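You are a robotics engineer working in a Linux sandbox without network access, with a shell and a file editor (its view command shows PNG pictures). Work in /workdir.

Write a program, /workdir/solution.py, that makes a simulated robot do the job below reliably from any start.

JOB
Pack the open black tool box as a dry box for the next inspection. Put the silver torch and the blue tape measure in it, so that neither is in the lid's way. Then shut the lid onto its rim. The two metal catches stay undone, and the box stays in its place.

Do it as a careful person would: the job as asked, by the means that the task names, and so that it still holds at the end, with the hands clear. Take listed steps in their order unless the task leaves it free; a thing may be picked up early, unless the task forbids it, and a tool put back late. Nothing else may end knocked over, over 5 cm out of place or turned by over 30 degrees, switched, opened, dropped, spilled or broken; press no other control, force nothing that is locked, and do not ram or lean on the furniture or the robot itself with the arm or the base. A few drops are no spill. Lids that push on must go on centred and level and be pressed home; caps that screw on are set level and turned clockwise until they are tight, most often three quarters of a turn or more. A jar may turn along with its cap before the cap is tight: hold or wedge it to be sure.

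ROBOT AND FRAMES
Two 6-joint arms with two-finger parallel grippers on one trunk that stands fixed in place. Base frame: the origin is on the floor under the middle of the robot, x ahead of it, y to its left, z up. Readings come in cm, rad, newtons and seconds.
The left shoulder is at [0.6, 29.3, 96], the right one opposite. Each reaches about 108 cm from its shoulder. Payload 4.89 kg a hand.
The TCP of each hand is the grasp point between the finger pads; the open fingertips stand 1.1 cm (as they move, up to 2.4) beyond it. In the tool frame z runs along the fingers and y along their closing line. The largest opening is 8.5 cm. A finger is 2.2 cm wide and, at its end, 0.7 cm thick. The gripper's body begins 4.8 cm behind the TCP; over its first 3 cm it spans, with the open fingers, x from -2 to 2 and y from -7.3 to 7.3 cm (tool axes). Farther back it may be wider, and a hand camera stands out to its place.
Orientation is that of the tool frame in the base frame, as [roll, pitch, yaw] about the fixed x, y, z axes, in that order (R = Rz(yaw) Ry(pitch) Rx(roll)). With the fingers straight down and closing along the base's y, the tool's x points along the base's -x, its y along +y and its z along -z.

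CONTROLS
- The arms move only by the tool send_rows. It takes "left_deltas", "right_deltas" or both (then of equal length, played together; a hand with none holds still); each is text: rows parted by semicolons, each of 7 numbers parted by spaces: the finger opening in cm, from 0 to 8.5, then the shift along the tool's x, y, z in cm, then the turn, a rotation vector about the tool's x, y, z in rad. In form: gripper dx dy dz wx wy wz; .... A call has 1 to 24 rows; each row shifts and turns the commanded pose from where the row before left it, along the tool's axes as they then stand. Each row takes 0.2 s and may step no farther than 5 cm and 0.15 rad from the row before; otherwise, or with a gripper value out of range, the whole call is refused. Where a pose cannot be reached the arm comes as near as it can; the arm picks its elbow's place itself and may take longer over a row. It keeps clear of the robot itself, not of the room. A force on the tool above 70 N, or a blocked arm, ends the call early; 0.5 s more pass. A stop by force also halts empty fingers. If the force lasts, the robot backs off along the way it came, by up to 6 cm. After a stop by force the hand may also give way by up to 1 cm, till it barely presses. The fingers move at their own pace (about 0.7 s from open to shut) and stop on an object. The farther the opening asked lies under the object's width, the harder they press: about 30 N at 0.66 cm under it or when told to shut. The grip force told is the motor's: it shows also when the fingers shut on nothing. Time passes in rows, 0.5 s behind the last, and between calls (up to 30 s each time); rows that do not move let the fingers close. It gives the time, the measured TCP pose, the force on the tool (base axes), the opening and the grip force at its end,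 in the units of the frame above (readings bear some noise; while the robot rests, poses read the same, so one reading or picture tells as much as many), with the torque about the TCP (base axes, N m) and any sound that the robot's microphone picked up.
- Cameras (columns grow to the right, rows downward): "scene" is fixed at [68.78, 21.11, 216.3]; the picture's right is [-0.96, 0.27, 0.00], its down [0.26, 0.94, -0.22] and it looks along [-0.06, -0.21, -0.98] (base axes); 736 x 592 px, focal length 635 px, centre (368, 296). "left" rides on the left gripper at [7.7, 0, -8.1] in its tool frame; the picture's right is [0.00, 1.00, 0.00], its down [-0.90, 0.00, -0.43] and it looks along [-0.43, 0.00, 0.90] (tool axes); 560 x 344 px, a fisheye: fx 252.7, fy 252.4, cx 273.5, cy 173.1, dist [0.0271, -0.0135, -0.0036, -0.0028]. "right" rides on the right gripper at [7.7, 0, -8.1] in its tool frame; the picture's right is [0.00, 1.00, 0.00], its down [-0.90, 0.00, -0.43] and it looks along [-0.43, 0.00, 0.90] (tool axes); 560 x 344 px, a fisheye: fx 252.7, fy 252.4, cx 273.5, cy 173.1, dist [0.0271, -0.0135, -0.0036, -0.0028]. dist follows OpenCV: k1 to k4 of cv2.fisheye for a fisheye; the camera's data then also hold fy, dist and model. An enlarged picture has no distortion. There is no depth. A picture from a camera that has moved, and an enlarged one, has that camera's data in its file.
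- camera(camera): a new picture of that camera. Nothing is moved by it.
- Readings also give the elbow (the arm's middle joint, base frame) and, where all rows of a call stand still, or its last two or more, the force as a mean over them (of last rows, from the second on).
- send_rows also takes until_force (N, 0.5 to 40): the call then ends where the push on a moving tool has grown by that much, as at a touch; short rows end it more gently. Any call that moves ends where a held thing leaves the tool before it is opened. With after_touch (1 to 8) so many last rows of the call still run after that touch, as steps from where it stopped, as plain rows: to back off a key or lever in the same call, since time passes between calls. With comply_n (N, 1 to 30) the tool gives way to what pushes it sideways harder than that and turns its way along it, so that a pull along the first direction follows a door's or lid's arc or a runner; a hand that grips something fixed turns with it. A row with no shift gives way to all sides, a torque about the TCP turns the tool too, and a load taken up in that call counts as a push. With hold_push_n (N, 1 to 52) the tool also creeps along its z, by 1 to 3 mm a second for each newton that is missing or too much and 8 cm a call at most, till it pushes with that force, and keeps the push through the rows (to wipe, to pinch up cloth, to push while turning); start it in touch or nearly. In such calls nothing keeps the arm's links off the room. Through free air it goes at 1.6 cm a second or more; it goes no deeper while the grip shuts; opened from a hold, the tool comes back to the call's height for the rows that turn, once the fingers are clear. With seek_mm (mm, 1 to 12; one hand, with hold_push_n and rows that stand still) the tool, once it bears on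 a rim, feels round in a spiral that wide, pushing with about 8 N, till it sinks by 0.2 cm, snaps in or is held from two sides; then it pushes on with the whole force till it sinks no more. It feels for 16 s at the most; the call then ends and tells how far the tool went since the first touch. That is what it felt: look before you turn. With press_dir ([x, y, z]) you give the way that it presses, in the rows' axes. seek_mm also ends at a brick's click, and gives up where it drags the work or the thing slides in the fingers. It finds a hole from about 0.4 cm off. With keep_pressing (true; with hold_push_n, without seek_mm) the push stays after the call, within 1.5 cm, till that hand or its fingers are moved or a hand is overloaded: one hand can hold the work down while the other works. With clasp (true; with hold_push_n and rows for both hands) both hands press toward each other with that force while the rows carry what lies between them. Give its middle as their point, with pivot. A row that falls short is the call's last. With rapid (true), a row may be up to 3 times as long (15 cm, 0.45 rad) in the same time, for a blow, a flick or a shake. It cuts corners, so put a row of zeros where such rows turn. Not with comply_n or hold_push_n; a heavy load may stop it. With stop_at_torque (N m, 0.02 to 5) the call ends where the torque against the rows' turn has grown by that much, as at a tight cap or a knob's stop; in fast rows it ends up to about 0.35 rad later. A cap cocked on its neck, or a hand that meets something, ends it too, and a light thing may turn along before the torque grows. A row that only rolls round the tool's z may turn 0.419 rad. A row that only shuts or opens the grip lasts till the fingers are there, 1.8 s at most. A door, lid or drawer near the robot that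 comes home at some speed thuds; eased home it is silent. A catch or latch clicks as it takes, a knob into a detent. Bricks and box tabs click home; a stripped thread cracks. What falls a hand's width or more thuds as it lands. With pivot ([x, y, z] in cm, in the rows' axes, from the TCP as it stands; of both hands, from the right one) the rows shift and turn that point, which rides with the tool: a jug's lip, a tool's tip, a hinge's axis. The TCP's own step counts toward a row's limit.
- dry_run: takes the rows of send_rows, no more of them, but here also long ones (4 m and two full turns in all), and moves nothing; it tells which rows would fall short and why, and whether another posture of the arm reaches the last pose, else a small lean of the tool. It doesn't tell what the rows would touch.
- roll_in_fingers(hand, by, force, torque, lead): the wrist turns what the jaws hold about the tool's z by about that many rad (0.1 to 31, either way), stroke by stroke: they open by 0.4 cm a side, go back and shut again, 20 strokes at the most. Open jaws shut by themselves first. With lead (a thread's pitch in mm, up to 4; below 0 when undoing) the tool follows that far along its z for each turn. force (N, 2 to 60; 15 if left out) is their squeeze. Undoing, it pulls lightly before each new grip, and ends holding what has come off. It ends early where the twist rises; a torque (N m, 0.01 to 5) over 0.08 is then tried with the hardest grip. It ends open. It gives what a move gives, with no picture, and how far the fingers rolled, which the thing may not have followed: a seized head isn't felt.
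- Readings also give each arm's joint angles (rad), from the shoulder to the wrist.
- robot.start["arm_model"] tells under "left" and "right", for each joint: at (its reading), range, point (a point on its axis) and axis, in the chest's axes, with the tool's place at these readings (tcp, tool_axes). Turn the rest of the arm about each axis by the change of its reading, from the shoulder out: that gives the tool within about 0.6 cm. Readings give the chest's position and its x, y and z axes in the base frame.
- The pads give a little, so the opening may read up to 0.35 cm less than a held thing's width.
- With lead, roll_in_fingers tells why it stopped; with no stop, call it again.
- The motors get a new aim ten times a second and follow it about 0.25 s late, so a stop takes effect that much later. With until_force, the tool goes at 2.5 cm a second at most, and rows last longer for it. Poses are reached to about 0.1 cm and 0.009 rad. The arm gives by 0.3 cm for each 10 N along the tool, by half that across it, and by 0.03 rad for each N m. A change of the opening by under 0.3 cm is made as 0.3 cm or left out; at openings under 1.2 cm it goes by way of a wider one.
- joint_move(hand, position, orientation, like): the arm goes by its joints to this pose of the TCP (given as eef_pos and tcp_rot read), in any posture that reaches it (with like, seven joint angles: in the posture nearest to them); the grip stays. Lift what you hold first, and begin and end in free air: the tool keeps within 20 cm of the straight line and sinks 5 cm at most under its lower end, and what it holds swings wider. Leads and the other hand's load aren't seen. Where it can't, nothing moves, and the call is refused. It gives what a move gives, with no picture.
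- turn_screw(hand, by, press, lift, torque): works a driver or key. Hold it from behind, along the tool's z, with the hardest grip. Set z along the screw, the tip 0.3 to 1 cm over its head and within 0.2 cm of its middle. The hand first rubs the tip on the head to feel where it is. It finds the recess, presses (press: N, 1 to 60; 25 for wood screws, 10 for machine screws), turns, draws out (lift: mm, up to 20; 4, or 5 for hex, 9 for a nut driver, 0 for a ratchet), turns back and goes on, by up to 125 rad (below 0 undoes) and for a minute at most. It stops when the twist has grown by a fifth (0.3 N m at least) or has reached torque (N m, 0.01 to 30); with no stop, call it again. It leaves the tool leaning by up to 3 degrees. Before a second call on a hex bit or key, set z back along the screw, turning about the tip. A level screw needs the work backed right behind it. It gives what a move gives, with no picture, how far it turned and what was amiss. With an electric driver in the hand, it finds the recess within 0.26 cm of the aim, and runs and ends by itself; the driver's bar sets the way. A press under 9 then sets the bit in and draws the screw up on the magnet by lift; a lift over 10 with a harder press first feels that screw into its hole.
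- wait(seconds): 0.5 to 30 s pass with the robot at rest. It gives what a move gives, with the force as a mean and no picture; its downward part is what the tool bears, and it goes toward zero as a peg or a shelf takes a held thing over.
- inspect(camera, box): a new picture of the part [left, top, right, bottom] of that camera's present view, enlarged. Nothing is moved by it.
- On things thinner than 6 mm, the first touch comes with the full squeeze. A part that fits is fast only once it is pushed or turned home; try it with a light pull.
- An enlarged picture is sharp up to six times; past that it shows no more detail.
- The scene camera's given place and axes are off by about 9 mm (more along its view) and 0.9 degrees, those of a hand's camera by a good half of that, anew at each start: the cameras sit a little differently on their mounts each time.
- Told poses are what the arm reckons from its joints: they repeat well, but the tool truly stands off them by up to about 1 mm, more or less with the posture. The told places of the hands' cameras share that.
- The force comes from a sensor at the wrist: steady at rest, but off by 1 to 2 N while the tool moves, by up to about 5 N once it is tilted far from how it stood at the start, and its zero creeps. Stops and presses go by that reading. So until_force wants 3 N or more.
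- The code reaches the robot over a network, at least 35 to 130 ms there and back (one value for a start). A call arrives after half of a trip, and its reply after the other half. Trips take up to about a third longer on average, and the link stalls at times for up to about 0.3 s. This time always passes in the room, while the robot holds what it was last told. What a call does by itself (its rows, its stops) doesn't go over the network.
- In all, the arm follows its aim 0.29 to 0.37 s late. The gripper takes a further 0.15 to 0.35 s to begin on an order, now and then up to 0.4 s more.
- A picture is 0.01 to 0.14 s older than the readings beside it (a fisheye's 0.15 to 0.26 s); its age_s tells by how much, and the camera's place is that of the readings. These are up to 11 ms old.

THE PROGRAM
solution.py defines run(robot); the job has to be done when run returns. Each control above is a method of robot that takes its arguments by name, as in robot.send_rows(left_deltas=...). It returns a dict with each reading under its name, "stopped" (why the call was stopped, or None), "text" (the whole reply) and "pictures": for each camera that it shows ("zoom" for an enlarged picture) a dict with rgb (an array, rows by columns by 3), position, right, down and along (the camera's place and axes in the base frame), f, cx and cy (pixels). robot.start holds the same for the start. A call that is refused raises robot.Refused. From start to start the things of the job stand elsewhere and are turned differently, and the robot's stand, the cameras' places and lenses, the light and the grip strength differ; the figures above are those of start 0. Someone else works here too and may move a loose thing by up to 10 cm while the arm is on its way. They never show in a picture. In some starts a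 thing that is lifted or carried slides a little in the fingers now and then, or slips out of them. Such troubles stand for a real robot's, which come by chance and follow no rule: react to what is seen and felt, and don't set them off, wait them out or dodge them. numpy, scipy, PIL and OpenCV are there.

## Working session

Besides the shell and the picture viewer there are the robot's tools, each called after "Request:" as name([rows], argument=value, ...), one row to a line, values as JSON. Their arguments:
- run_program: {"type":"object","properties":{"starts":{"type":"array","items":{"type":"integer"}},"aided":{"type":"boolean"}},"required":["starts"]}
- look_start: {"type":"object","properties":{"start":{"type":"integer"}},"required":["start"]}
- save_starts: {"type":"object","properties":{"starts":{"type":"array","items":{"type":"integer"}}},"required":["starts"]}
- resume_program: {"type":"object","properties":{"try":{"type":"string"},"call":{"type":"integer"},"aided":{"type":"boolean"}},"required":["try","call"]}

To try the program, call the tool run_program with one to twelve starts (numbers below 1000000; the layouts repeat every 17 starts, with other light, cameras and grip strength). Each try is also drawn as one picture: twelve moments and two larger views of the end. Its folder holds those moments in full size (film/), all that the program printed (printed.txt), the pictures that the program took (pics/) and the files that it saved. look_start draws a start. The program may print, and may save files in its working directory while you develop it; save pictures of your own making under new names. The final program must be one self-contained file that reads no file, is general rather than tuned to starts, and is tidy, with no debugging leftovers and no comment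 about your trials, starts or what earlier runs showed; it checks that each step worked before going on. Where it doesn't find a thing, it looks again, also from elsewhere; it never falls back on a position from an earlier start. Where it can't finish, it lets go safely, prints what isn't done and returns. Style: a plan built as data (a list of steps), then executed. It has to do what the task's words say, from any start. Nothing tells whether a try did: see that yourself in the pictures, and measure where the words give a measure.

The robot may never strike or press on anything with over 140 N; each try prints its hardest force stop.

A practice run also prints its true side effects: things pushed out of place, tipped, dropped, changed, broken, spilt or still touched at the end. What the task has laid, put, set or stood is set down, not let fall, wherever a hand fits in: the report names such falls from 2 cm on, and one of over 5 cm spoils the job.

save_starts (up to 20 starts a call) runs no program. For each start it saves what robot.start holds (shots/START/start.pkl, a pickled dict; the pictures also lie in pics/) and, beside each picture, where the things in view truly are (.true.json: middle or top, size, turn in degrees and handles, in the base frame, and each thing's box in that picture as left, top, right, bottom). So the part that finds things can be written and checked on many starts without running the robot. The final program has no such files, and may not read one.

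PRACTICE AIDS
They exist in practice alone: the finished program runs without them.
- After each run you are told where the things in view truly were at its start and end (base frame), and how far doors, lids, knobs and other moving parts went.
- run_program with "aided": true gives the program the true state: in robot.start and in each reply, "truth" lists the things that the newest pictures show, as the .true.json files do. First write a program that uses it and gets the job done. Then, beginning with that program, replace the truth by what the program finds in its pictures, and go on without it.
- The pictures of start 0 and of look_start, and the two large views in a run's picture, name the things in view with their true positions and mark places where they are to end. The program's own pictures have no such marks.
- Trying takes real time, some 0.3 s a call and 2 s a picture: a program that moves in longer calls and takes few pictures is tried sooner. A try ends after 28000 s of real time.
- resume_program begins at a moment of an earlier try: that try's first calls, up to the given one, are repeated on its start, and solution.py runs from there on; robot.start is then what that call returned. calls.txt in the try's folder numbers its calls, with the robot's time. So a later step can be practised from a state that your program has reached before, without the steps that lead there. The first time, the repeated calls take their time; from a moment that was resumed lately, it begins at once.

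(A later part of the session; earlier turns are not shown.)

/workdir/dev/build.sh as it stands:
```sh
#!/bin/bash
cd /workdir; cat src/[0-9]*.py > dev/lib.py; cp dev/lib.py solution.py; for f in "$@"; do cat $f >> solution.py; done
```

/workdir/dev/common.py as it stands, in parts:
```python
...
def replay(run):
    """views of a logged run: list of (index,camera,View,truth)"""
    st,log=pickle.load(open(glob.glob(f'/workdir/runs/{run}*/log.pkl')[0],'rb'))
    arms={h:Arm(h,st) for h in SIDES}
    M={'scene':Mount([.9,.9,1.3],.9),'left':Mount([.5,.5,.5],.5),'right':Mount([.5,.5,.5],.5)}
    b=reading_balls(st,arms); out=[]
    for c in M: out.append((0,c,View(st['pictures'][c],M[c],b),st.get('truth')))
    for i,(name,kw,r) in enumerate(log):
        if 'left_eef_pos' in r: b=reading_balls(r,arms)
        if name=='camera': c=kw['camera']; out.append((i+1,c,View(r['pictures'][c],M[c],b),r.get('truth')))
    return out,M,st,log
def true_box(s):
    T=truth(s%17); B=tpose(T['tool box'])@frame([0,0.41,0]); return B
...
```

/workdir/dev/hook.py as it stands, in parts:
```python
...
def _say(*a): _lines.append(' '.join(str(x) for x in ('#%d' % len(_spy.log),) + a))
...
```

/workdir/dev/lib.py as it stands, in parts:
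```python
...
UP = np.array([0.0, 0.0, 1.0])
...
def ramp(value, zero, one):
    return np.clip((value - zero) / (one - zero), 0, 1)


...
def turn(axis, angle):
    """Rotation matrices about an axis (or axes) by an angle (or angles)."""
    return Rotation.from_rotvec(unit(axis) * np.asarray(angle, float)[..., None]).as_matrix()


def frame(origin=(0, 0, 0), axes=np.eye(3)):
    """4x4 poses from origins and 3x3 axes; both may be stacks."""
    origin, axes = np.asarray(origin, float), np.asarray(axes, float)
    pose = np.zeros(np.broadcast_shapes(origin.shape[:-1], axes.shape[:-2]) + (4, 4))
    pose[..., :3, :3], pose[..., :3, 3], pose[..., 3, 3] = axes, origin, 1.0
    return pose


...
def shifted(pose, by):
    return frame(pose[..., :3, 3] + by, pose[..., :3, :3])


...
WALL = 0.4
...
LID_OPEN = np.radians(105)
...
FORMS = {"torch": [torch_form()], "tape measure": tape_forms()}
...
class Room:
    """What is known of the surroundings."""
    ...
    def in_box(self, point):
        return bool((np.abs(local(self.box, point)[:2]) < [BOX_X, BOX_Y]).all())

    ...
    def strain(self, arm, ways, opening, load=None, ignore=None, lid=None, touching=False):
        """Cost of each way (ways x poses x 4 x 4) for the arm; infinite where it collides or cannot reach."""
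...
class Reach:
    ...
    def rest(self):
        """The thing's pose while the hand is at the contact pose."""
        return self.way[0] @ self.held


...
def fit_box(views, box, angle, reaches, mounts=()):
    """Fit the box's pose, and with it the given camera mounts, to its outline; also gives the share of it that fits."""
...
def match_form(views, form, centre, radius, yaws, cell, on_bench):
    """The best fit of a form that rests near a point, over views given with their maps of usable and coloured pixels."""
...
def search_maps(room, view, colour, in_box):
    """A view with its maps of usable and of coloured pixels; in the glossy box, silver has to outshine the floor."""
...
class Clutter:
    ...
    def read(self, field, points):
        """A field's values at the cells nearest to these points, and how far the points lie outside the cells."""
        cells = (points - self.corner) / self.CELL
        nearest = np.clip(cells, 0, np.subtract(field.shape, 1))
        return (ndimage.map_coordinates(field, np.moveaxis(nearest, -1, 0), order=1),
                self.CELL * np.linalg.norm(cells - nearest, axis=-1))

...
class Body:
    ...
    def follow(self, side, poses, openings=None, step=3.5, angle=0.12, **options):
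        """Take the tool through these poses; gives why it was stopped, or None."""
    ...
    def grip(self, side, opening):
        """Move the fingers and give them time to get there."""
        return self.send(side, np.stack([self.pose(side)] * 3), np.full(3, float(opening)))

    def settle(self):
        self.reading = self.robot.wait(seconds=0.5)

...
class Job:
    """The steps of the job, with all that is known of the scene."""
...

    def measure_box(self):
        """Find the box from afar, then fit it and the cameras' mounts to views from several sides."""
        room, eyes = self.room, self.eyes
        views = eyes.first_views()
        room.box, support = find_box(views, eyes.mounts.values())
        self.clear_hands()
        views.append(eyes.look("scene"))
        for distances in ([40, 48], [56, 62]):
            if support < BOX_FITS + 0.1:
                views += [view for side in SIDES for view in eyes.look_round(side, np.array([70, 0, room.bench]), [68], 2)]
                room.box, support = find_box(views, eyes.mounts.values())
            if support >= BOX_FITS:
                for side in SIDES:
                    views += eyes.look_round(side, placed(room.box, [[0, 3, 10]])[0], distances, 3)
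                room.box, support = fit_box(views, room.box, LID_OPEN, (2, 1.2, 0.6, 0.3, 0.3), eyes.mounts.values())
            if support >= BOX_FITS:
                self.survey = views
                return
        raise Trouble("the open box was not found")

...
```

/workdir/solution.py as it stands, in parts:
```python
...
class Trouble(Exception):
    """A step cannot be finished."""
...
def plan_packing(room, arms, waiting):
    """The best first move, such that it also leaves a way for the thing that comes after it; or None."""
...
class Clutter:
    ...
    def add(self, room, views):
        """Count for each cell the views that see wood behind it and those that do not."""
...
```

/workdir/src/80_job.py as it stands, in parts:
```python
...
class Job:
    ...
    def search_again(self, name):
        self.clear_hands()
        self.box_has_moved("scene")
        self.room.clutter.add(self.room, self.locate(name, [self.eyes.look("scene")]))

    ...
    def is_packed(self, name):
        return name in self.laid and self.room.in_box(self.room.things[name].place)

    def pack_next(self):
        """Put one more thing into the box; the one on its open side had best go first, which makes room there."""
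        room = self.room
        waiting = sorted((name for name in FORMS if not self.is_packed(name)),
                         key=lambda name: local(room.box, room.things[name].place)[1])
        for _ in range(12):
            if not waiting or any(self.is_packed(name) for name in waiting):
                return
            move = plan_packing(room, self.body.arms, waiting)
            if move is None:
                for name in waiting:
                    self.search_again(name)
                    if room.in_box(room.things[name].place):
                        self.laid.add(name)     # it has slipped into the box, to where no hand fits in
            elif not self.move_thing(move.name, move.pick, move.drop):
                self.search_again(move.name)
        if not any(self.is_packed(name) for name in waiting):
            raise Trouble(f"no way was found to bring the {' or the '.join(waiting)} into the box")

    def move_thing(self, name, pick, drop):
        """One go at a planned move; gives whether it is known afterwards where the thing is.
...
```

Request:
run_program(starts=[9,49], aided=true)

```text
start 9: the program ran to its end; ended at 509 s after 231 calls; force stops 0; side effects: none; picture: runs/020_start9/film.png
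truly, at the start (base frame, cm): torch middle [59.9, -29.0, 95.2], turned 19.0 degrees; tool box middle [68.4, -7.6, 99.1], turned 177.0 degrees; tape measure middle [76.8, 16.7, 96.3], turned -58.0 degrees; tool box lid middle [67.4, -25.6, 114.8], turned to 105.0 degrees (shut 0.0, open 105.0); right tool box catch middle [58.0, 6.1, 101.4], turned to 90.0 degrees (shut 0.0, open 90.0)
truly, at the end (base frame, cm): torch middle [74.4, -8.4, 95.6], turned -169.0 degrees; tool box middle [68.4, -7.6, 99.1], turned 177.0 degrees; tape measure middle [59.5, -9.2, 96.7], turned -139.0 degrees; tool box lid middle [68.4, -7.7, 109.8], turned to -0.0 degrees (shut 0.0, open 105.0)
truly, parts that move: tool box lid turns from 0 (shut) to 105 (open) degrees: 105 at the start, -0 to 105 on the way, -0 at the end; right tool box catch turns from 0 (shut) to 90 (open) degrees: 90 at the start, 90 to 90 on the way, 90 at the end; left tool box catch turns from 0 (shut) to 90 (open) degrees: 90 at the start, 90 to 90 on the way, 90 at the end; kitchen scale tare button slides from 0 (shut) to 2 (open) mm: -0 at the start, -0 to -0 on the way, -0 at the end; recorder power button slides from 0 (shut) to 2 (open) mm: -0 at the start, -0 to -0 on the way, -0 at the end; camera power button slides from 0 (shut) to 2 (open) mm: -0 at the start, -0 to -0 on the way, -0 at the end; camera light button slides from 0 (shut) to 2 (open) mm: -0 at the start, -0 to -0 on the way, -0 at the end; long carton flap turns from 0 (shut) to 150 (open) degrees: 104.9 at the start, 104.9 to 104.9 on the way, 104.9 at the end
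#39 [fault] belief shifted 3 -2.5 0.1
#53 The box has been moved.
#75 [stopped] stopped in row 5 (right hand): the held thing left the tool; the commanded pose is now the
#75 The torch has slipped out of the fingers.
#76 move_thing False
#98 [stopped] stopped in row 16 (right hand): the held thing left the tool; the commanded pose is now th
#98 [!] heard: thud
#98 glide stopped in row 16 (right hand): the held thing left the tool; the commanded pose is now the measured one
#98 The torch has slipped out of the fingers.
#99 move_thing False
#166 [fault] belief shifted -2 1.5 -0.06
#172 The box has been moved.
#184 [fault] swing aborted
#191 measure_lid 105 shift [-0.12  0.08] support 0.42
#201 measure_lid 105 shift [-0.09  0.03] support 0.70
cpu 49.5 #231 Done: take the hands clear.

start 49: the program ran to its end; ended at 375 s after 178 calls; force stops 0; side effects: none; picture: runs/020_start49/film.png
truly, at the start (base frame, cm): torch middle [72.1, -25.3, 95.2], turned -171.0 degrees; tool box middle [75.3, 1.9, 99.1], turned -94.0 degrees; tape measure middle [59.2, 41.4, 96.3], turned 50.0 degrees; tool box lid middle [93.2, 0.8, 114.8], turned to 105.0 degrees (shut 0.0, open 105.0); right tool box catch middle [61.6, -8.5, 101.4], turned to 90.0 degrees (shut 0.0, open 90.0)
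truly, at the end (base frame, cm): torch middle [75.8, -1.0, 95.6], turned -122.0 degrees; tool box middle [75.3, 1.9, 99.1], turned -94.0 degrees; tape measure middle [78.0, 13.4, 96.7], turned 41.0 degrees; tool box lid middle [75.4, 1.9, 109.8], turned to -0.0 degrees (shut 0.0, open 105.0)
truly, parts that move: tool box lid turns from 0 (shut) to 105 (open) degrees: 105 at the start, -0 to 105 on the way, -0 at the end; right tool box catch turns from 0 (shut) to 90 (open) degrees: 90 at the start, 90 to 90 on the way, 90 at the end; left tool box catch turns from 0 (shut) to 90 (open) degrees: 90 at the start, 90 to 90 on the way, 90 at the end; kitchen scale tare button slides from 0 (shut) to 2 (open) mm: -0 at the start, -0 to -0 on the way, -0 at the end; camera box inner flap turns from 0 (shut) to 150 (open) degrees: 93 at the start, 93 to 93 on the way, 93 at the end; camera box dust flap turns from 0 (shut) to 140 (open) degrees: 88.8 at the start, 88.8 to 88.8 on the way, 88.8 at the end; long carton flap turns from 0 (shut) to 150 (open) degrees: 104.9 at the start, 104.9 to 104.9 on the way, 104.9 at the end; stick tip section slides from 0 (shut) to 218 (open) mm: 0 at the start, 0 to 0 on the way, 0 at the end
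#39 [fault] belief shifted 3 -2.5 0.1
#48 [stopped] stopped in row 9 (left hand): the held thing left the tool; the commanded pose is now the 
#48 The tape measure has slipped out of the fingers.
#49 move_thing False
#52 The box has been moved.
#109 [fault] belief shifted -2 1.5 -0.06
#114 The box has been moved.
#127 [fault] swing aborted
#135 measure_lid 105 shift [-0.02 -0.01] support 0.65
#144 measure_lid 105 shift [-0.01  0.01] support 0.85
cpu 30.1 #178 Done: take the hands clear.
```

```bash
cd /workdir; cat > dev/fault_cheek.py <<'EOF'


# ---- dev fault: the tape is tipped and dropped at its first lift
_n = {'tape': 0}
_deliver = Job.deliver
def _deliver2(s, name, pick, drop):
    if name == 'torch' or _n['tape']: return _deliver(s, name, pick, drop)
    _n['tape'] = 1; b = s.body; side = pick.side
    up = shifted(pick.way[0], 5 * UP); b.follow(side, up, step=1.2)
    opts = [frame(up[:3, 3], turn(pick.rest[:3, 0], a) @ up[:3, :3]) for a in (0.95, -0.95)]
    cost = [s.room.strain(b.arms[side], o[None, None], 6, ignore=name)[0] for o in opts]
    tipped = opts[int(np.argmin(cost))]
    b.follow(side, tipped, step=1); b.grip(side, 8.5); b.settle()
    b.follow(side, shifted(tipped, -8 * tipped[:3, 2] + 8 * UP), step=1.5)
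    _say('[fault] tipped', np.round(cost, 1))
    return False
Job.deliver = _deliver2
_run0 = run
def run(robot):
    _n.update(tape=0); _run0(robot)
EOF
dev/build.sh dev/hook.py dev/fault_cheek.py; python -c "import solution"
```

```text
(no output)
```

Request:
run_program(starts=[0,3,10], aided=true)

```text
start 0: the program ran to its end; ended at 337 s after 144 calls; force stops 0; side effects: none; picture: runs/021_start0/film.png
truly, at the start (base frame, cm): torch middle [71.0, -37.2, 95.2], turned 143.0 degrees; tool box middle [72.6, -3.0, 99.1], turned -88.0 degrees; tape measure middle [61.6, 36.6, 96.3], turned -46.0 degrees; tool box lid middle [90.6, -2.4, 114.8], turned to 105.0 degrees (shut 0.0, open 105.0); right tool box catch middle [59.9, -14.6, 101.4], turned to 90.0 degrees (shut 0.0, open 90.0); left tool box catch middle [59.2, 7.7, 101.4], turned to 90.0 degrees (shut 0.0, open 90.0)
truly, at the end (base frame, cm): torch middle [73.5, -9.4, 95.6], turned 122.0 degrees; tool box middle [72.6, -3.0, 99.1], turned -88.0 degrees; tape measure middle [74.5, 6.3, 96.7], turned -43.0 degrees; tool box lid middle [72.7, -3.0, 109.8], turned to -0.0 degrees (shut 0.0, open 105.0)
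truly, parts that move: tool box lid turns from 0 (shut) to 105 (open) degrees: 105 at the start, -0 to 105 on the way, -0 at the end; right tool box catch turns from 0 (shut) to 90 (open) degrees: 90 at the start, 90 to 90 on the way, 90 at the end; left tool box catch turns from 0 (shut) to 90 (open) degrees: 90 at the start, 90 to 90 on the way, 90 at the end; kitchen scale tare button slides from 0 (shut) to 2 (open) mm: -0 at the start, -0 to -0 on the way, -0 at the end; camera box inner flap turns from 0 (shut) to 150 (open) degrees: 93 at the start, 93 to 93 on the way, 93 at the end; camera box dust flap turns from 0 (shut) to 140 (open) degrees: 88.8 at the start, 88.8 to 88.8 on the way, 88.8 at the end; recorder power button slides from 0 (shut) to 2 (open) mm: -0 at the start, -0 to -0 on the way, -0 at the end; camera box end flap turns from 0 (shut) to 160 (open) degrees: 90 at the start, 90 to 90 on the way, 90 at the end
#52 [fault] tipped [0. 0.]
#52 move_thing False
cpu 27.2 #144 Done: take the hands clear.

start 3: the program ran to its end; ended at 338 s after 149 calls; force stops 0; side effects: none; picture: runs/021_start3/film.png
truly, at the start (base frame, cm): torch middle [60.5, -24.3, 95.2], turned 19.0 degrees; tool box middle [67.6, 2.0, 99.1], turned -90.0 degrees; tape measure middle [74.3, 31.0, 96.3], turned -65.0 degrees; tool box lid middle [85.6, 2.0, 114.8], turned to 105.0 degrees (shut 0.0, open 105.0); right tool box catch middle [54.5, -9.2, 101.4], turned to 90.0 degrees (shut 0.0, open 90.0)
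truly, at the end (base frame, cm): tool box middle [67.6, 2.0, 99.1], turned -90.0 degrees; tool box lid middle [67.7, 2.0, 109.8], turned to -0.0 degrees (shut 0.0, open 105.0)
truly, parts that move: tool box lid turns from 0 (shut) to 105 (open) degrees: 105 at the start, -0 to 105 on the way, -0 at the end; right tool box catch turns from 0 (shut) to 90 (open) degrees: 90 at the start, 90 to 90 on the way, 90 at the end; left tool box catch turns from 0 (shut) to 90 (open) degrees: 90 at the start, 90 to 90 on the way, 90 at the end; kitchen scale tare button slides from 0 (shut) to 2 (open) mm: -0 at the start, -0 to -0 on the way, -0 at the end; long carton flap turns from 0 (shut) to 150 (open) degrees: 104.9 at the start, 104.9 to 104.9 on the way, 104.9 at the end; meter power button slides from 0 (shut) to 2 (open) mm: -0 at the start, -0 to -0 on the way, -0 at the end
#75 [fault] tipped [0.6 inf]
#75 move_thing False
cpu 25.7 #149 Done: take the hands clear.

start 10: the program ran to its end; ended at 306 s after 142 calls; force stops 0; side effects: none; picture: runs/021_start10/film.png
truly, at the start (base frame, cm): torch middle [66.8, -40.9, 95.2], turned 105.0 degrees; tool box middle [61.2, 10.3, 99.1], turned 87.0 degrees; tape measure middle [66.2, 39.1, 96.3], turned -152.0 degrees; tool box lid middle [43.3, 11.1, 114.8], turned to 105.0 degrees (shut 0.0, open 105.0)
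truly, at the end (base frame, cm): tool box middle [61.0, 10.3, 99.1], turned 87.0 degrees; tool box lid middle [60.9, 10.3, 109.8], turned to -0.0 degrees (shut 0.0, open 105.0)
truly, parts that move: tool box lid turns from 0 (shut) to 105 (open) degrees: 105 at the start, -0 to 105 on the way, -0 at the end; left tool box catch turns from 0 (shut) to 90 (open) degrees: 90 at the start, 90 to 90 on the way, 90 at the end; right tool box catch turns from 0 (shut) to 90 (open) degrees: 90 at the start, 90 to 90 on the way, 90 at the end; kitchen scale tare button slides from 0 (shut) to 2 (open) mm: -0 at the start, -0 to -0 on the way, -0 at the end; camera box dust flap turns from 0 (shut) to 140 (open) degrees: 88.8 at the start, 88.8 to 88.8 on the way, 88.8 at the end; recorder power button slides from 0 (shut) to 2 (open) mm: -0 at the start, -0 to -0 on the way, -0 at the end; record button slides from 0 (shut) to 2 (open) mm: -0 at the start, -0 to -0 on the way, -0 at the end; stop button slides from 0 (shut) to 2 (open) mm: -0 at the start, -0 to -0 on the way, -0 at the end
#73 [fault] tipped [1.2 inf]
#73 move_thing False
#131 measure_lid 5 shift [ 0.24 -0.35] support 0.51
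cpu 28.5 #142 Done: take the hands clear.
```

```bash
cd /workdir; for s in 0 3 10; do echo "=== $s"; grep -v "follow None" runs/021_start$s/trace.txt | sed -n '/fault/,/see that/p' | grep -E "tape|grip|set_down" | cut -c1-100 | head -9; done
```

```text
=== 0
#63 locate spot tape [60.  33.  93.2] yaw -26 form 0 score 0.57
#63 plan_packing tape left hold 0 cost 0.00+0.27 to [74.8  6.1 93.6]
#67 find_again spot tape [60.3 32.8 93.2] yaw -28 form 0 score 0.71 off 0.3 -2
#70 find_again spot tape [60.9 32.6 93.2] yaw -26 form 0 score 0.52 off 0.6 2
#71 grip width 3.18
#79 set_down True off [-0.03 -0.05  0.01]
#83 find_again spot tape [74.8  6.1 93.6] yaw -41 form 0 score 1.24 off 0.0 2
#92 grip width 2.96
#100 set_down True off [-0.05 -0.01 -0.  ]
=== 3
#86 locate spot tape [76.6 30.6 93.1] yaw -64 form 0 score 0.62
#86 plan_packing tape left hold 0 cost 0.00+0.16 to [66.  11.  93.5]
#90 find_again spot tape [76.6 30.6 93.1] yaw -62 form 0 score 0.62 off 0.0 2
#93 find_again spot tape [76.9 30.1 93.1] yaw -80 form 0 score 0.54 off 0.6 -18
#96 find_again spot tape [76.8 30.6 93.1] yaw -60 form 0 score 0.63 off 0.2 2
#98 grip width 3.20
#106 set_down True off [-0.   -0.03  0.05]
#110 find_again spot tape [65.8 11.  93.5] yaw -135 form 0 score 1.10 off 0.2 0
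#118 find_again spot tape [66.  11.  93.5] yaw -135 form 0 score 0.91 off 0.2 0
=== 10
#84 locate spot tape [68.  35.4 93. ] yaw -165 form 0 score 0.90
#84 plan_packing tape left hold 1 cost 0.60+0.55 to [59.2 19.3 93.4]
#88 find_again spot tape [68.  35.6 93. ] yaw -167 form 0 score 0.78 off 0.2 -2
#91 find_again spot tape [68.2 35.6 93. ] yaw -167 form 0 score 1.02 off 0.2 0
#92 grip width 7.21
#100 set_down True off [ 0.   -0.02  0.01]
#104 find_again spot tape [59.  19.3 93.4] yaw 119 form 0 score 1.29 off 0.2 2
#110 find_again spot tape [59.  19.3 93.4] yaw 117 form 0 score 1.48 off 0.0 -2
```

```bash
cd /workdir; sed -i 's/5 \* UP); b.follow/4.5 * UP); b.follow/; s/for a in (0.95, -0.95)/for a in (1.4, -1.4, 1.25, -1.25)/; s/shifted(tipped, -8 \* tipped\[:3, 2\] + 8 \* UP), step=1.5)/[shifted(tipped, 6 * UP), shifted(up, 12 * UP)], step=1.5)/' dev/fault_cheek.py; sed -i 's/up = shifted(pick.way\[0\], 4.5 \* UP)/up = shifted(pick.way[0], 6.5 * UP)/' dev/fault_cheek.py; dev/build.sh dev/hook.py dev/fault_cheek.py; python -c "import solution"; grep -n "up = \|opts = \|b.follow" dev/fault_cheek.py
```

```text
9:    up = shifted(pick.way[0], 6.5 * UP); b.follow(side, up, step=1.2)
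10:    opts = [frame(up[:3, 3], turn(pick.rest[:3, 0], a) @ up[:3, :3]) for a in (1.4, -1.4, 1.25, -1.25)]
13:    b.follow(side, tipped, step=1); b.grip(side, 8.5); b.settle()
14:    b.follow(side, [shifted(tipped, 6 * UP), shifted(up, 12 * UP)], step=1.5)
```

Request:
run_program(starts=[0,17], aided=true)

```text
start 0: the program ran to its end; ended at 340 s after 144 calls; force stops 0; side effects: none; picture: runs/022_start0/film.png
truly, at the start (base frame, cm): torch middle [71.0, -37.2, 95.2], turned 143.0 degrees; tool box middle [72.6, -3.0, 99.1], turned -88.0 degrees; tape measure middle [61.6, 36.6, 96.3], turned -46.0 degrees; tool box lid middle [90.6, -2.4, 114.8], turned to 105.0 degrees (shut 0.0, open 105.0); right tool box catch middle [59.9, -14.6, 101.4], turned to 90.0 degrees (shut 0.0, open 90.0); left tool box catch middle [59.2, 7.7, 101.4], turned to 90.0 degrees (shut 0.0, open 90.0)
truly, at the end (base frame, cm): torch middle [73.5, -9.4, 95.6], turned 122.0 degrees; tool box middle [72.6, -3.0, 99.1], turned -88.0 degrees; tape measure middle [72.8, 3.3, 95.0], turned -72.0 degrees; tool box lid middle [72.7, -3.0, 109.8], turned to -0.0 degrees (shut 0.0, open 105.0)
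truly, parts that move: tool box lid turns from 0 (shut) to 105 (open) degrees: 105 at the start, -0 to 105 on the way, -0 at the end; right tool box catch turns from 0 (shut) to 90 (open) degrees: 90 at the start, 90 to 90 on the way, 90 at the end; left tool box catch turns from 0 (shut) to 90 (open) degrees: 90 at the start, 90 to 90 on the way, 90 at the end; kitchen scale tare button slides from 0 (shut) to 2 (open) mm: -0 at the start, -0 to -0 on the way, -0 at the end; camera box inner flap turns from 0 (shut) to 150 (open) degrees: 93 at the start, 93 to 93 on the way, 93 at the end; camera box dust flap turns from 0 (shut) to 140 (open) degrees: 88.8 at the start, 88.8 to 88.8 on the way, 88.8 at the end; recorder power button slides from 0 (shut) to 2 (open) mm: -0 at the start, -0 to -0 on the way, -0 at the end; camera box end flap turns from 0 (shut) to 160 (open) degrees: 90 at the start, 90 to 90 on the way, 90 at the end
#52 [fault] tipped [inf 4.9 inf 1.9]
#52 move_thing False
cpu 25.4 #144 Done: take the hands clear.

start 17: the program ran to its end; ended at 344 s after 145 calls; force stops 0; side effects: none; picture: runs/022_start17/film.png
truly, at the start (base frame, cm): torch middle [71.0, -37.2, 95.2], turned 143.0 degrees; tool box middle [72.6, -3.0, 99.1], turned -88.0 degrees; tape measure middle [61.6, 36.6, 96.3], turned -46.0 degrees; tool box lid middle [90.6, -2.4, 114.8], turned to 105.0 degrees (shut 0.0, open 105.0); right tool box catch middle [59.9, -14.7, 101.4], turned to 90.0 degrees (shut 0.0, open 90.0); left tool box catch middle [59.2, 7.7, 101.4], turned to 90.0 degrees (shut 0.0, open 90.0)
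truly, at the end (base frame, cm): torch middle [73.5, -9.4, 95.6], turned 122.0 degrees; tool box middle [72.6, -3.0, 99.1], turned -88.0 degrees; tape measure middle [72.9, 3.2, 95.0], turned -108.0 degrees; tool box lid middle [72.7, -3.0, 109.8], turned to -0.0 degrees (shut 0.0, open 105.0)
truly, parts that move: tool box lid turns from 0 (shut) to 105 (open) degrees: 105 at the start, -0 to 105 on the way, -0 at the end; right tool box catch turns from 0 (shut) to 90 (open) degrees: 90 at the start, 90 to 90 on the way, 90 at the end; left tool box catch turns from 0 (shut) to 90 (open) degrees: 90 at the start, 90 to 90 on the way, 90 at the end; kitchen scale tare button slides from 0 (shut) to 2 (open) mm: -0 at the start, -0 to -0 on the way, -0 at the end; camera box inner flap turns from 0 (shut) to 150 (open) degrees: 93 at the start, 93 to 93 on the way, 93 at the end; camera box dust flap turns from 0 (shut) to 140 (open) degrees: 88.8 at the start, 88.8 to 88.8 on the way, 88.8 at the end; camera box end flap turns from 0 (shut) to 160 (open) degrees: 90 at the start, 90 to 90 on the way, 90 at the end; case zip slides from 104 (shut) to 0 (open) mm: 0 at the start, 0 to 0 on the way, 0 at the end
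#52 [fault] tipped [inf 5.2 inf 2.1]
#52 move_thing False
cpu 25.1 #145 Done: take the hands clear.
```

```bash
cd /workdir; for s in 0 17; do echo "=== $s"; grep -v "follow None" runs/022_start$s/trace.txt | sed -n '/fault/,/first of the two/p' | cut -c1-100 | head -10; done; ls runs | tail -3; python -m pyflakes dev/lib.py 2>&1 | head; awk 'length > 125' dev/lib.py | wc -l; awk '{ if (length > m) m = length } END { print m }' dev/lib.py
```

```text
=== 0
#52 [fault] tipped [inf 4.9 inf 1.9]
#52 move_thing False
#63 locate spot tape [57.5 34.5 93.2] yaw -45 form 2 score 0.74
#63 plan_packing tape left hold 0 cost 0.00+0.36 to [72.9  3.1 93.6]
#67 find_again spot tape [57.7 34.5 93.2] yaw -39 form 2 score 0.82 off 0.2 6
#70 find_again spot tape [57.7 34.7 93.2] yaw -27 form 2 score 0.85 off 0.2 12
#71 grip width 6.73
#79 set_down True off [-0.01  0.02  0.04]
#83 find_again spot tape [72.4  3.6 93.6] yaw 8 form 0 score 1.55 off 0.7 81
#83 Done: put the first of the two into the box.
=== 17
#52 [fault] tipped [inf 5.2 inf 2.1]
#52 move_thing False
#63 locate spot tape [57.8 32.6 92.9] yaw -75 form 2 score 0.79
#63 plan_packing tape left hold 0 cost 0.00+0.35 to [72.9  3.  93.3]
#68 find_again spot tape [58.  32.6 92.9] yaw -63 form 2 score 0.82 off 0.2 12
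#71 find_again spot tape [58.3 32.6 92.9] yaw -51 form 2 score 0.84 off 0.2 12
#72 grip width 6.80
#80 set_down True off [-0.01  0.05  0.04]
#84 find_again spot tape [72.7  3.4 93.3] yaw -25 form 0 score 1.47 off 0.5 78
#84 Done: put the first of the two into the box.
021_start3
022_start0
022_start17
python3.13: No module named pyflakes
15
141
```

```bash
cd /workdir; cat > dev/t32.py <<'EOF'
from common import *
import lib
base=lib.contrast_kernel
def kernel(k):
    def f(inside, whole, cell):
        plain = (whole - inside).clip(0, 1) * ramp(cell * cv2.distanceTransform((inside < 0.5).astype(np.uint8), cv2.DIST_L2, 3), 0.3, 0.9)
        return (base(inside, whole, cell) - k * plain / max(inside.sum(), 5 / cell ** 2)).astype(np.float32)
    return f
for name in ['022_start0','022_start17','021_start3','021_start10','017_start49','017_start46']:
    V,M,st,log=replay(name)
    n=int(open('/workdir/runs/'+name+'/trace.txt').read().split('measure_box')[0].split('#')[-1])
    survey=[v for i,c,v,_ in V if i<=n]
    r=Room(); r.box,s=fit_box(survey,true_box(int(name.split('start')[1])),LID_OPEN,(3,2,1.2,.6,.3,.3),M.values())
    marks=[int(l.split()[0][1:]) for l in open('/workdir/runs/'+name+'/trace.txt') if 'find_again spot tape' in l and l.split('[')[1].split(']')[0].split()[2][:4] not in ('',) and r.in_box(np.array([float(x) for x in l.split('[')[1].split(']')[0].split()]))]
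    for i,c,v,tr in V:
        if i in marks:
            t=[t for t in tr if t['name']=='tape measure'][0]; out=[]
            for k in (0,0.6,1.2):
                lib.contrast_kernel=kernel(k)
                maps=[search_maps(r,v,'blue',True)]
                sc=[match_form(maps,f,np.array([*t['centre'][:2],r.bench+WALL]),3,np.radians(np.arange(0,360,12)),0.3,False).score for f in FORMS['tape measure']]
                out.append('%.2f/%.2f'%(sc[0],max(sc[1:])))
            print(name[4:],i,'lying' if t['centre'][2]<96 else 'stand',*out,flush=True)
EOF
cd dev; python t32.py
```

```text
start0 83 lying 1.44/1.22 1.13/1.21 0.97/1.21
start0 111 lying 1.37/1.16 1.37/1.16 1.37/1.16
start17 84 lying 1.36/1.16 1.09/1.16 0.94/1.15
start17 112 lying 1.35/1.10 1.35/1.10 1.35/1.10
start3 110 stand 0.97/0.47 0.96/0.45 0.96/0.43
start3 118 stand 0.79/0.51 0.79/0.51 0.79/0.51
start10 104 stand 1.22/0.67 1.22/0.65 1.22/0.64
start10 110 stand 1.32/0.71 1.31/0.69 1.31/0.68
start49 58 stand 0.99/0.51 0.99/0.48 0.99/0.46
start49 107 stand 1.09/0.71 1.09/0.70 1.09/0.69
start46 128 stand 1.27/0.74 1.27/0.73 1.27/0.72
start46 134 stand 1.12/0.67 1.12/0.65 1.12/0.65
```

```bash
cd /workdir; python - <<'EOF'
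def sub(path, old, new):
    s=open(path).read(); assert s.count(old)==1, (path, old, s.count(old)); open(path,'w').write(s.replace(old,new))
sub('src/80_job.py', '''        for _ in range(12):
            if not waiting or any(self.is_packed(name) for name in waiting):
                return
            move = plan_packing(room, self.body.arms, waiting)
            if move is None:
                for name in waiting:
                    self.search_again(name)
                    if room.in_box(room.things[name].place):
                        self.laid.add(name)     # it has slipped into the box, to where no hand fits in
            elif not self.move_thing(move.name, move.pick, move.drop):
                self.search_again(move.name)
        if not any(self.is_packed(name) for name in waiting):
            raise Trouble(f"no way was found to bring the {' or the '.join(waiting)} into the box")
''', '''        for tries_left in range(12, -1, -1):
            move = plan_packing(room, self.body.arms, waiting)
            if move is None:
                for name in waiting:
                    self.search_again(name)
            elif not self.move_thing(move.name, move.pick, move.drop):
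                self.search_again(move.name)
            if move is None or tries_left == 0:     # what has slipped into the box and cannot be gripped there stays there
                self.laid.update(name for name in waiting if room.in_box(room.things[name].place))
            if not waiting or any(self.is_packed(name) for name in waiting):
                return
        raise Trouble(f"no way was found to bring the {' or the '.join(waiting)} into the box")
''')
EOF
dev/build.sh; awk 'length > 120 {print FILENAME": "FNR": "length}' src/*.py | wc -l; for f in src/*.py; do awk -v f=$f 'length > 120 {print f":"FNR": "$0}' $f; done | cut -c1-190
python - <<'EOF'
import ast,re
s=open('/workdir/solution.py').read(); t=ast.parse(s)
names=set()
for n in ast.walk(t):
    if isinstance(n,(ast.FunctionDef,ast.ClassDef)): names.add(n.name)
    if isinstance(n,ast.alias): names.add((n.asname or n.name).split('.')[0])
    if isinstance(n,ast.Name) and isinstance(n.ctx,ast.Store): names.add(n.id)
    if isinstance(n,ast.Attribute) and isinstance(n.ctx,ast.Store): names.add(n.attr)
print('once only:',[n for n in names if len(re.findall(r'\b'+n+r'\b',s))<2])
for f in ast.walk(t):
    if isinstance(f,ast.FunctionDef):
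        st={n.id for n in ast.walk(f) if isinstance(n,ast.Name) and isinstance(n.ctx,ast.Store)}|{a.arg for a in f.args.args}
        ld={n.id for n in ast.walk(f) if isinstance(n,ast.Name) and isinstance(n.ctx,ast.Load)}
        if st-ld-{'_','self'}: print(f.name, st-ld-{'_','self'})
EOF
```

```text
34
src/20_shapes.py:48:         return np.vstack([rounded_slab(BOX_X + margin - inset, BOX_Y + margin - inset, 1.25, z, middle_y) for inset, z in layers])
src/20_shapes.py:59:     on_lid += [grid([x - half, x + half], [TAB_FRONT - 0.3, LID_FRONT], [0, 1.4]) for x, half in ((0, 3.7), (-CATCH_X, 2.6), (CATCH_X, 2.6))]
src/20_shapes.py:107:     holds = [Hold(frame(axis(x)), 3.0, 2.0, (15, 30, 45, 55), (10, 20, 30), dislike, True) for x, dislike in ((-2, 0), (-4, 0.5))]
src/20_shapes.py:115:     case = np.vstack([ring(hub + side * y, 3.3, x, UP) for side in (-1.5, 1.5)] + [grid([0, 3.55], [-1.5, 1.5], [0, 2.5])])
src/20_shapes.py:124:         holds = [Hold(standing(0, 0, 1.7, yaw), width, 3.0, (15, 30, 45), dislike=0.3 * yaw) for yaw, width in ((0, 6.7), (np.pi / 2, 7.2))]
src/20_shapes.py:125:         forms.append(Form(carried(lying, balls), [(placed(lying, corners), blue) for corners, blue in parts], "blue", 0.35, holds))
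src/20_shapes.py:151:         return (self.score > 0.6 * self.form.sure and self.form is other.form and np.linalg.norm(self.place - other.place) < 1.5
src/30_arm.py:23:     links += [(0, 1.0, -6.8, 2.0), (0, 2.4, -8.8, 2.1), (0, 4.8, -8.5, 1.2), (-4.2, 0.8, -9.8, 1.7), (-4.2, 0.8, -11.5, 1.7)]
src/30_arm.py:82:         return np.minimum(np.minimum(gap(distal, links[..., :6, :]), gap(distal, shoulder)) - 3.3, gap(hand, links[..., 6:12, :]) - 2)
src/50_grasp.py:34:         cost = hold.dislike + 0.35 * pitch ** 2 + (1.5 if hold.round else 8) * roll ** 2 + 0.8 * max(1.2 - tip + back, 0) ** 2
src/50_grasp.py:67:     """Poses of a thing on the box's floor, with a cost each: it had best keep off the walls and leave half the box free."""
src/50_grasp.py:147:             drop = plan_set_down(room, arm, name, form, pick.hold, pick.held, *rests[pick.side], arm.inverse(pick.way[0]))
src/55_lid.py:87:         for lean, first, last, along in grid(either_way(20, 40, 55), either_way(15, 30), either_way(15, 30), [-2.5, 2.5]):
src/55_lid.py:90:         for lean, first, last in grid(either_way(15, 30, 42), np.radians([35, 45, 55, 62]), np.radians([-12, -22, -32])):
src/60_view.py:35:             angle = np.interp(np.linalg.norm(flat, axis=-1), angles * np.polyval([*self.dist[::-1], 1], angles ** 2), angles)
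src/65_findbox.py:24:         score[(np.linalg.norm(spots[:, :2] - spots[best, :2], axis=1) < 7) & (np.cos(spots[:, 2] - spots[best, 2]) > 0.93)] = -9
src/65_findbox.py:54:         weight = np.maximum(rise - 0.5 * rise[np.arange(len(peak)), peak][:, None], 0) * (np.abs(steps - steps[peak, None]) < 1.6)
src/67_findthings.py:28:     """The best fit of a form that rests near a point, over views given with their maps of usable and coloured pixels."""
src/67_findthings.py:71:     """The best sightings of a thing on the bench, or in the box, within a radius of any of these points; the best first."""
src/67_findthings.py:74:     rough = [match_form(views, form, np.array([*centre[:2], ground]), radius, np.radians(np.arange(0, 360, 15)), 0.5, not in_box)
src/67_findthings.py:78:         for reach, turns, cell in ((3, np.arange(0, 360, 12), 0.35), (1.2, grid([0, 180], np.arange(-8, 9, 2)).sum(1), 0.2)):
src/67_findthings.py:79:             seen = match_form(views, seen.form, seen.place, reach, yaw_of(seen.pose) + np.radians(turns), cell, not in_box)
src/68_clutter.py:42:         heaps = ndimage.label((self.passed < 0.2 * self.blocked) & (self.blocked > 2.3) & (self.inland(self.points) > 2))[0]
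src/70_body.py:36:         return frame(self.reading[side + "_eef_pos"], Rotation.from_euler("xyz", self.reading[side + "_tcp_rot"]).as_matrix())
src/70_body.py:84:         way = RoadMap(self.room, arm, self.joints(side), arm.inverse(goal), self.width(side), load).route(self.trails[side])
src/70_body.py:88:         return self.follow(side, arm.forward(way[1:])[0], step=3.5 if load is None else 2.5, angle=0.12 if load is None else 0.1)
src/75_eyes.py:46:                                  + np.linalg.norm(poses[:, :3, 0] - pose[:3, 0], axis=1).clip(0, 1.5) for pose in taken], 0)
src/80_job.py:41:                 views += [view for side in SIDES for view in eyes.look_round(side, np.array([70, 0, room.bench]), [68], 2)]
src/80_job.py:58:             box, there = max((fit_box(views, guess, LID_OPEN, (4, 3, 2, 1, 0.5)) for guess in [box] + box_guesses(views)),
src/80_job.py:127:             if move is None or tries_left == 0:     # what has slipped into the box and cannot be gripped there stays there
src/80_job.py:141:         if not (body.travel(side, pick.way[-1]) or body.follow(side, pick.way[:WAY_POSES - 1:-1], pick.opening, until_force=TOUCH)):
src/80_job.py:190:             if not body.travel(side, drop.way[-1], load) and not self.box_has_moved(side, "scene") and self.set_down(drop):
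src/80_job.py:209:         body.follow(side, np.concatenate([drop.way[:0:-1], shifted(contact, np.outer([0.9, -1.5], UP))]), step=0.5, until_force=11)
src/80_job.py:296:                 if not body.follow(side, shifted(above, (self.room.bench - above[2, 3]) * UP), step=0.5, until_force=TOUCH):
once only: ['run', 'on_level']
```

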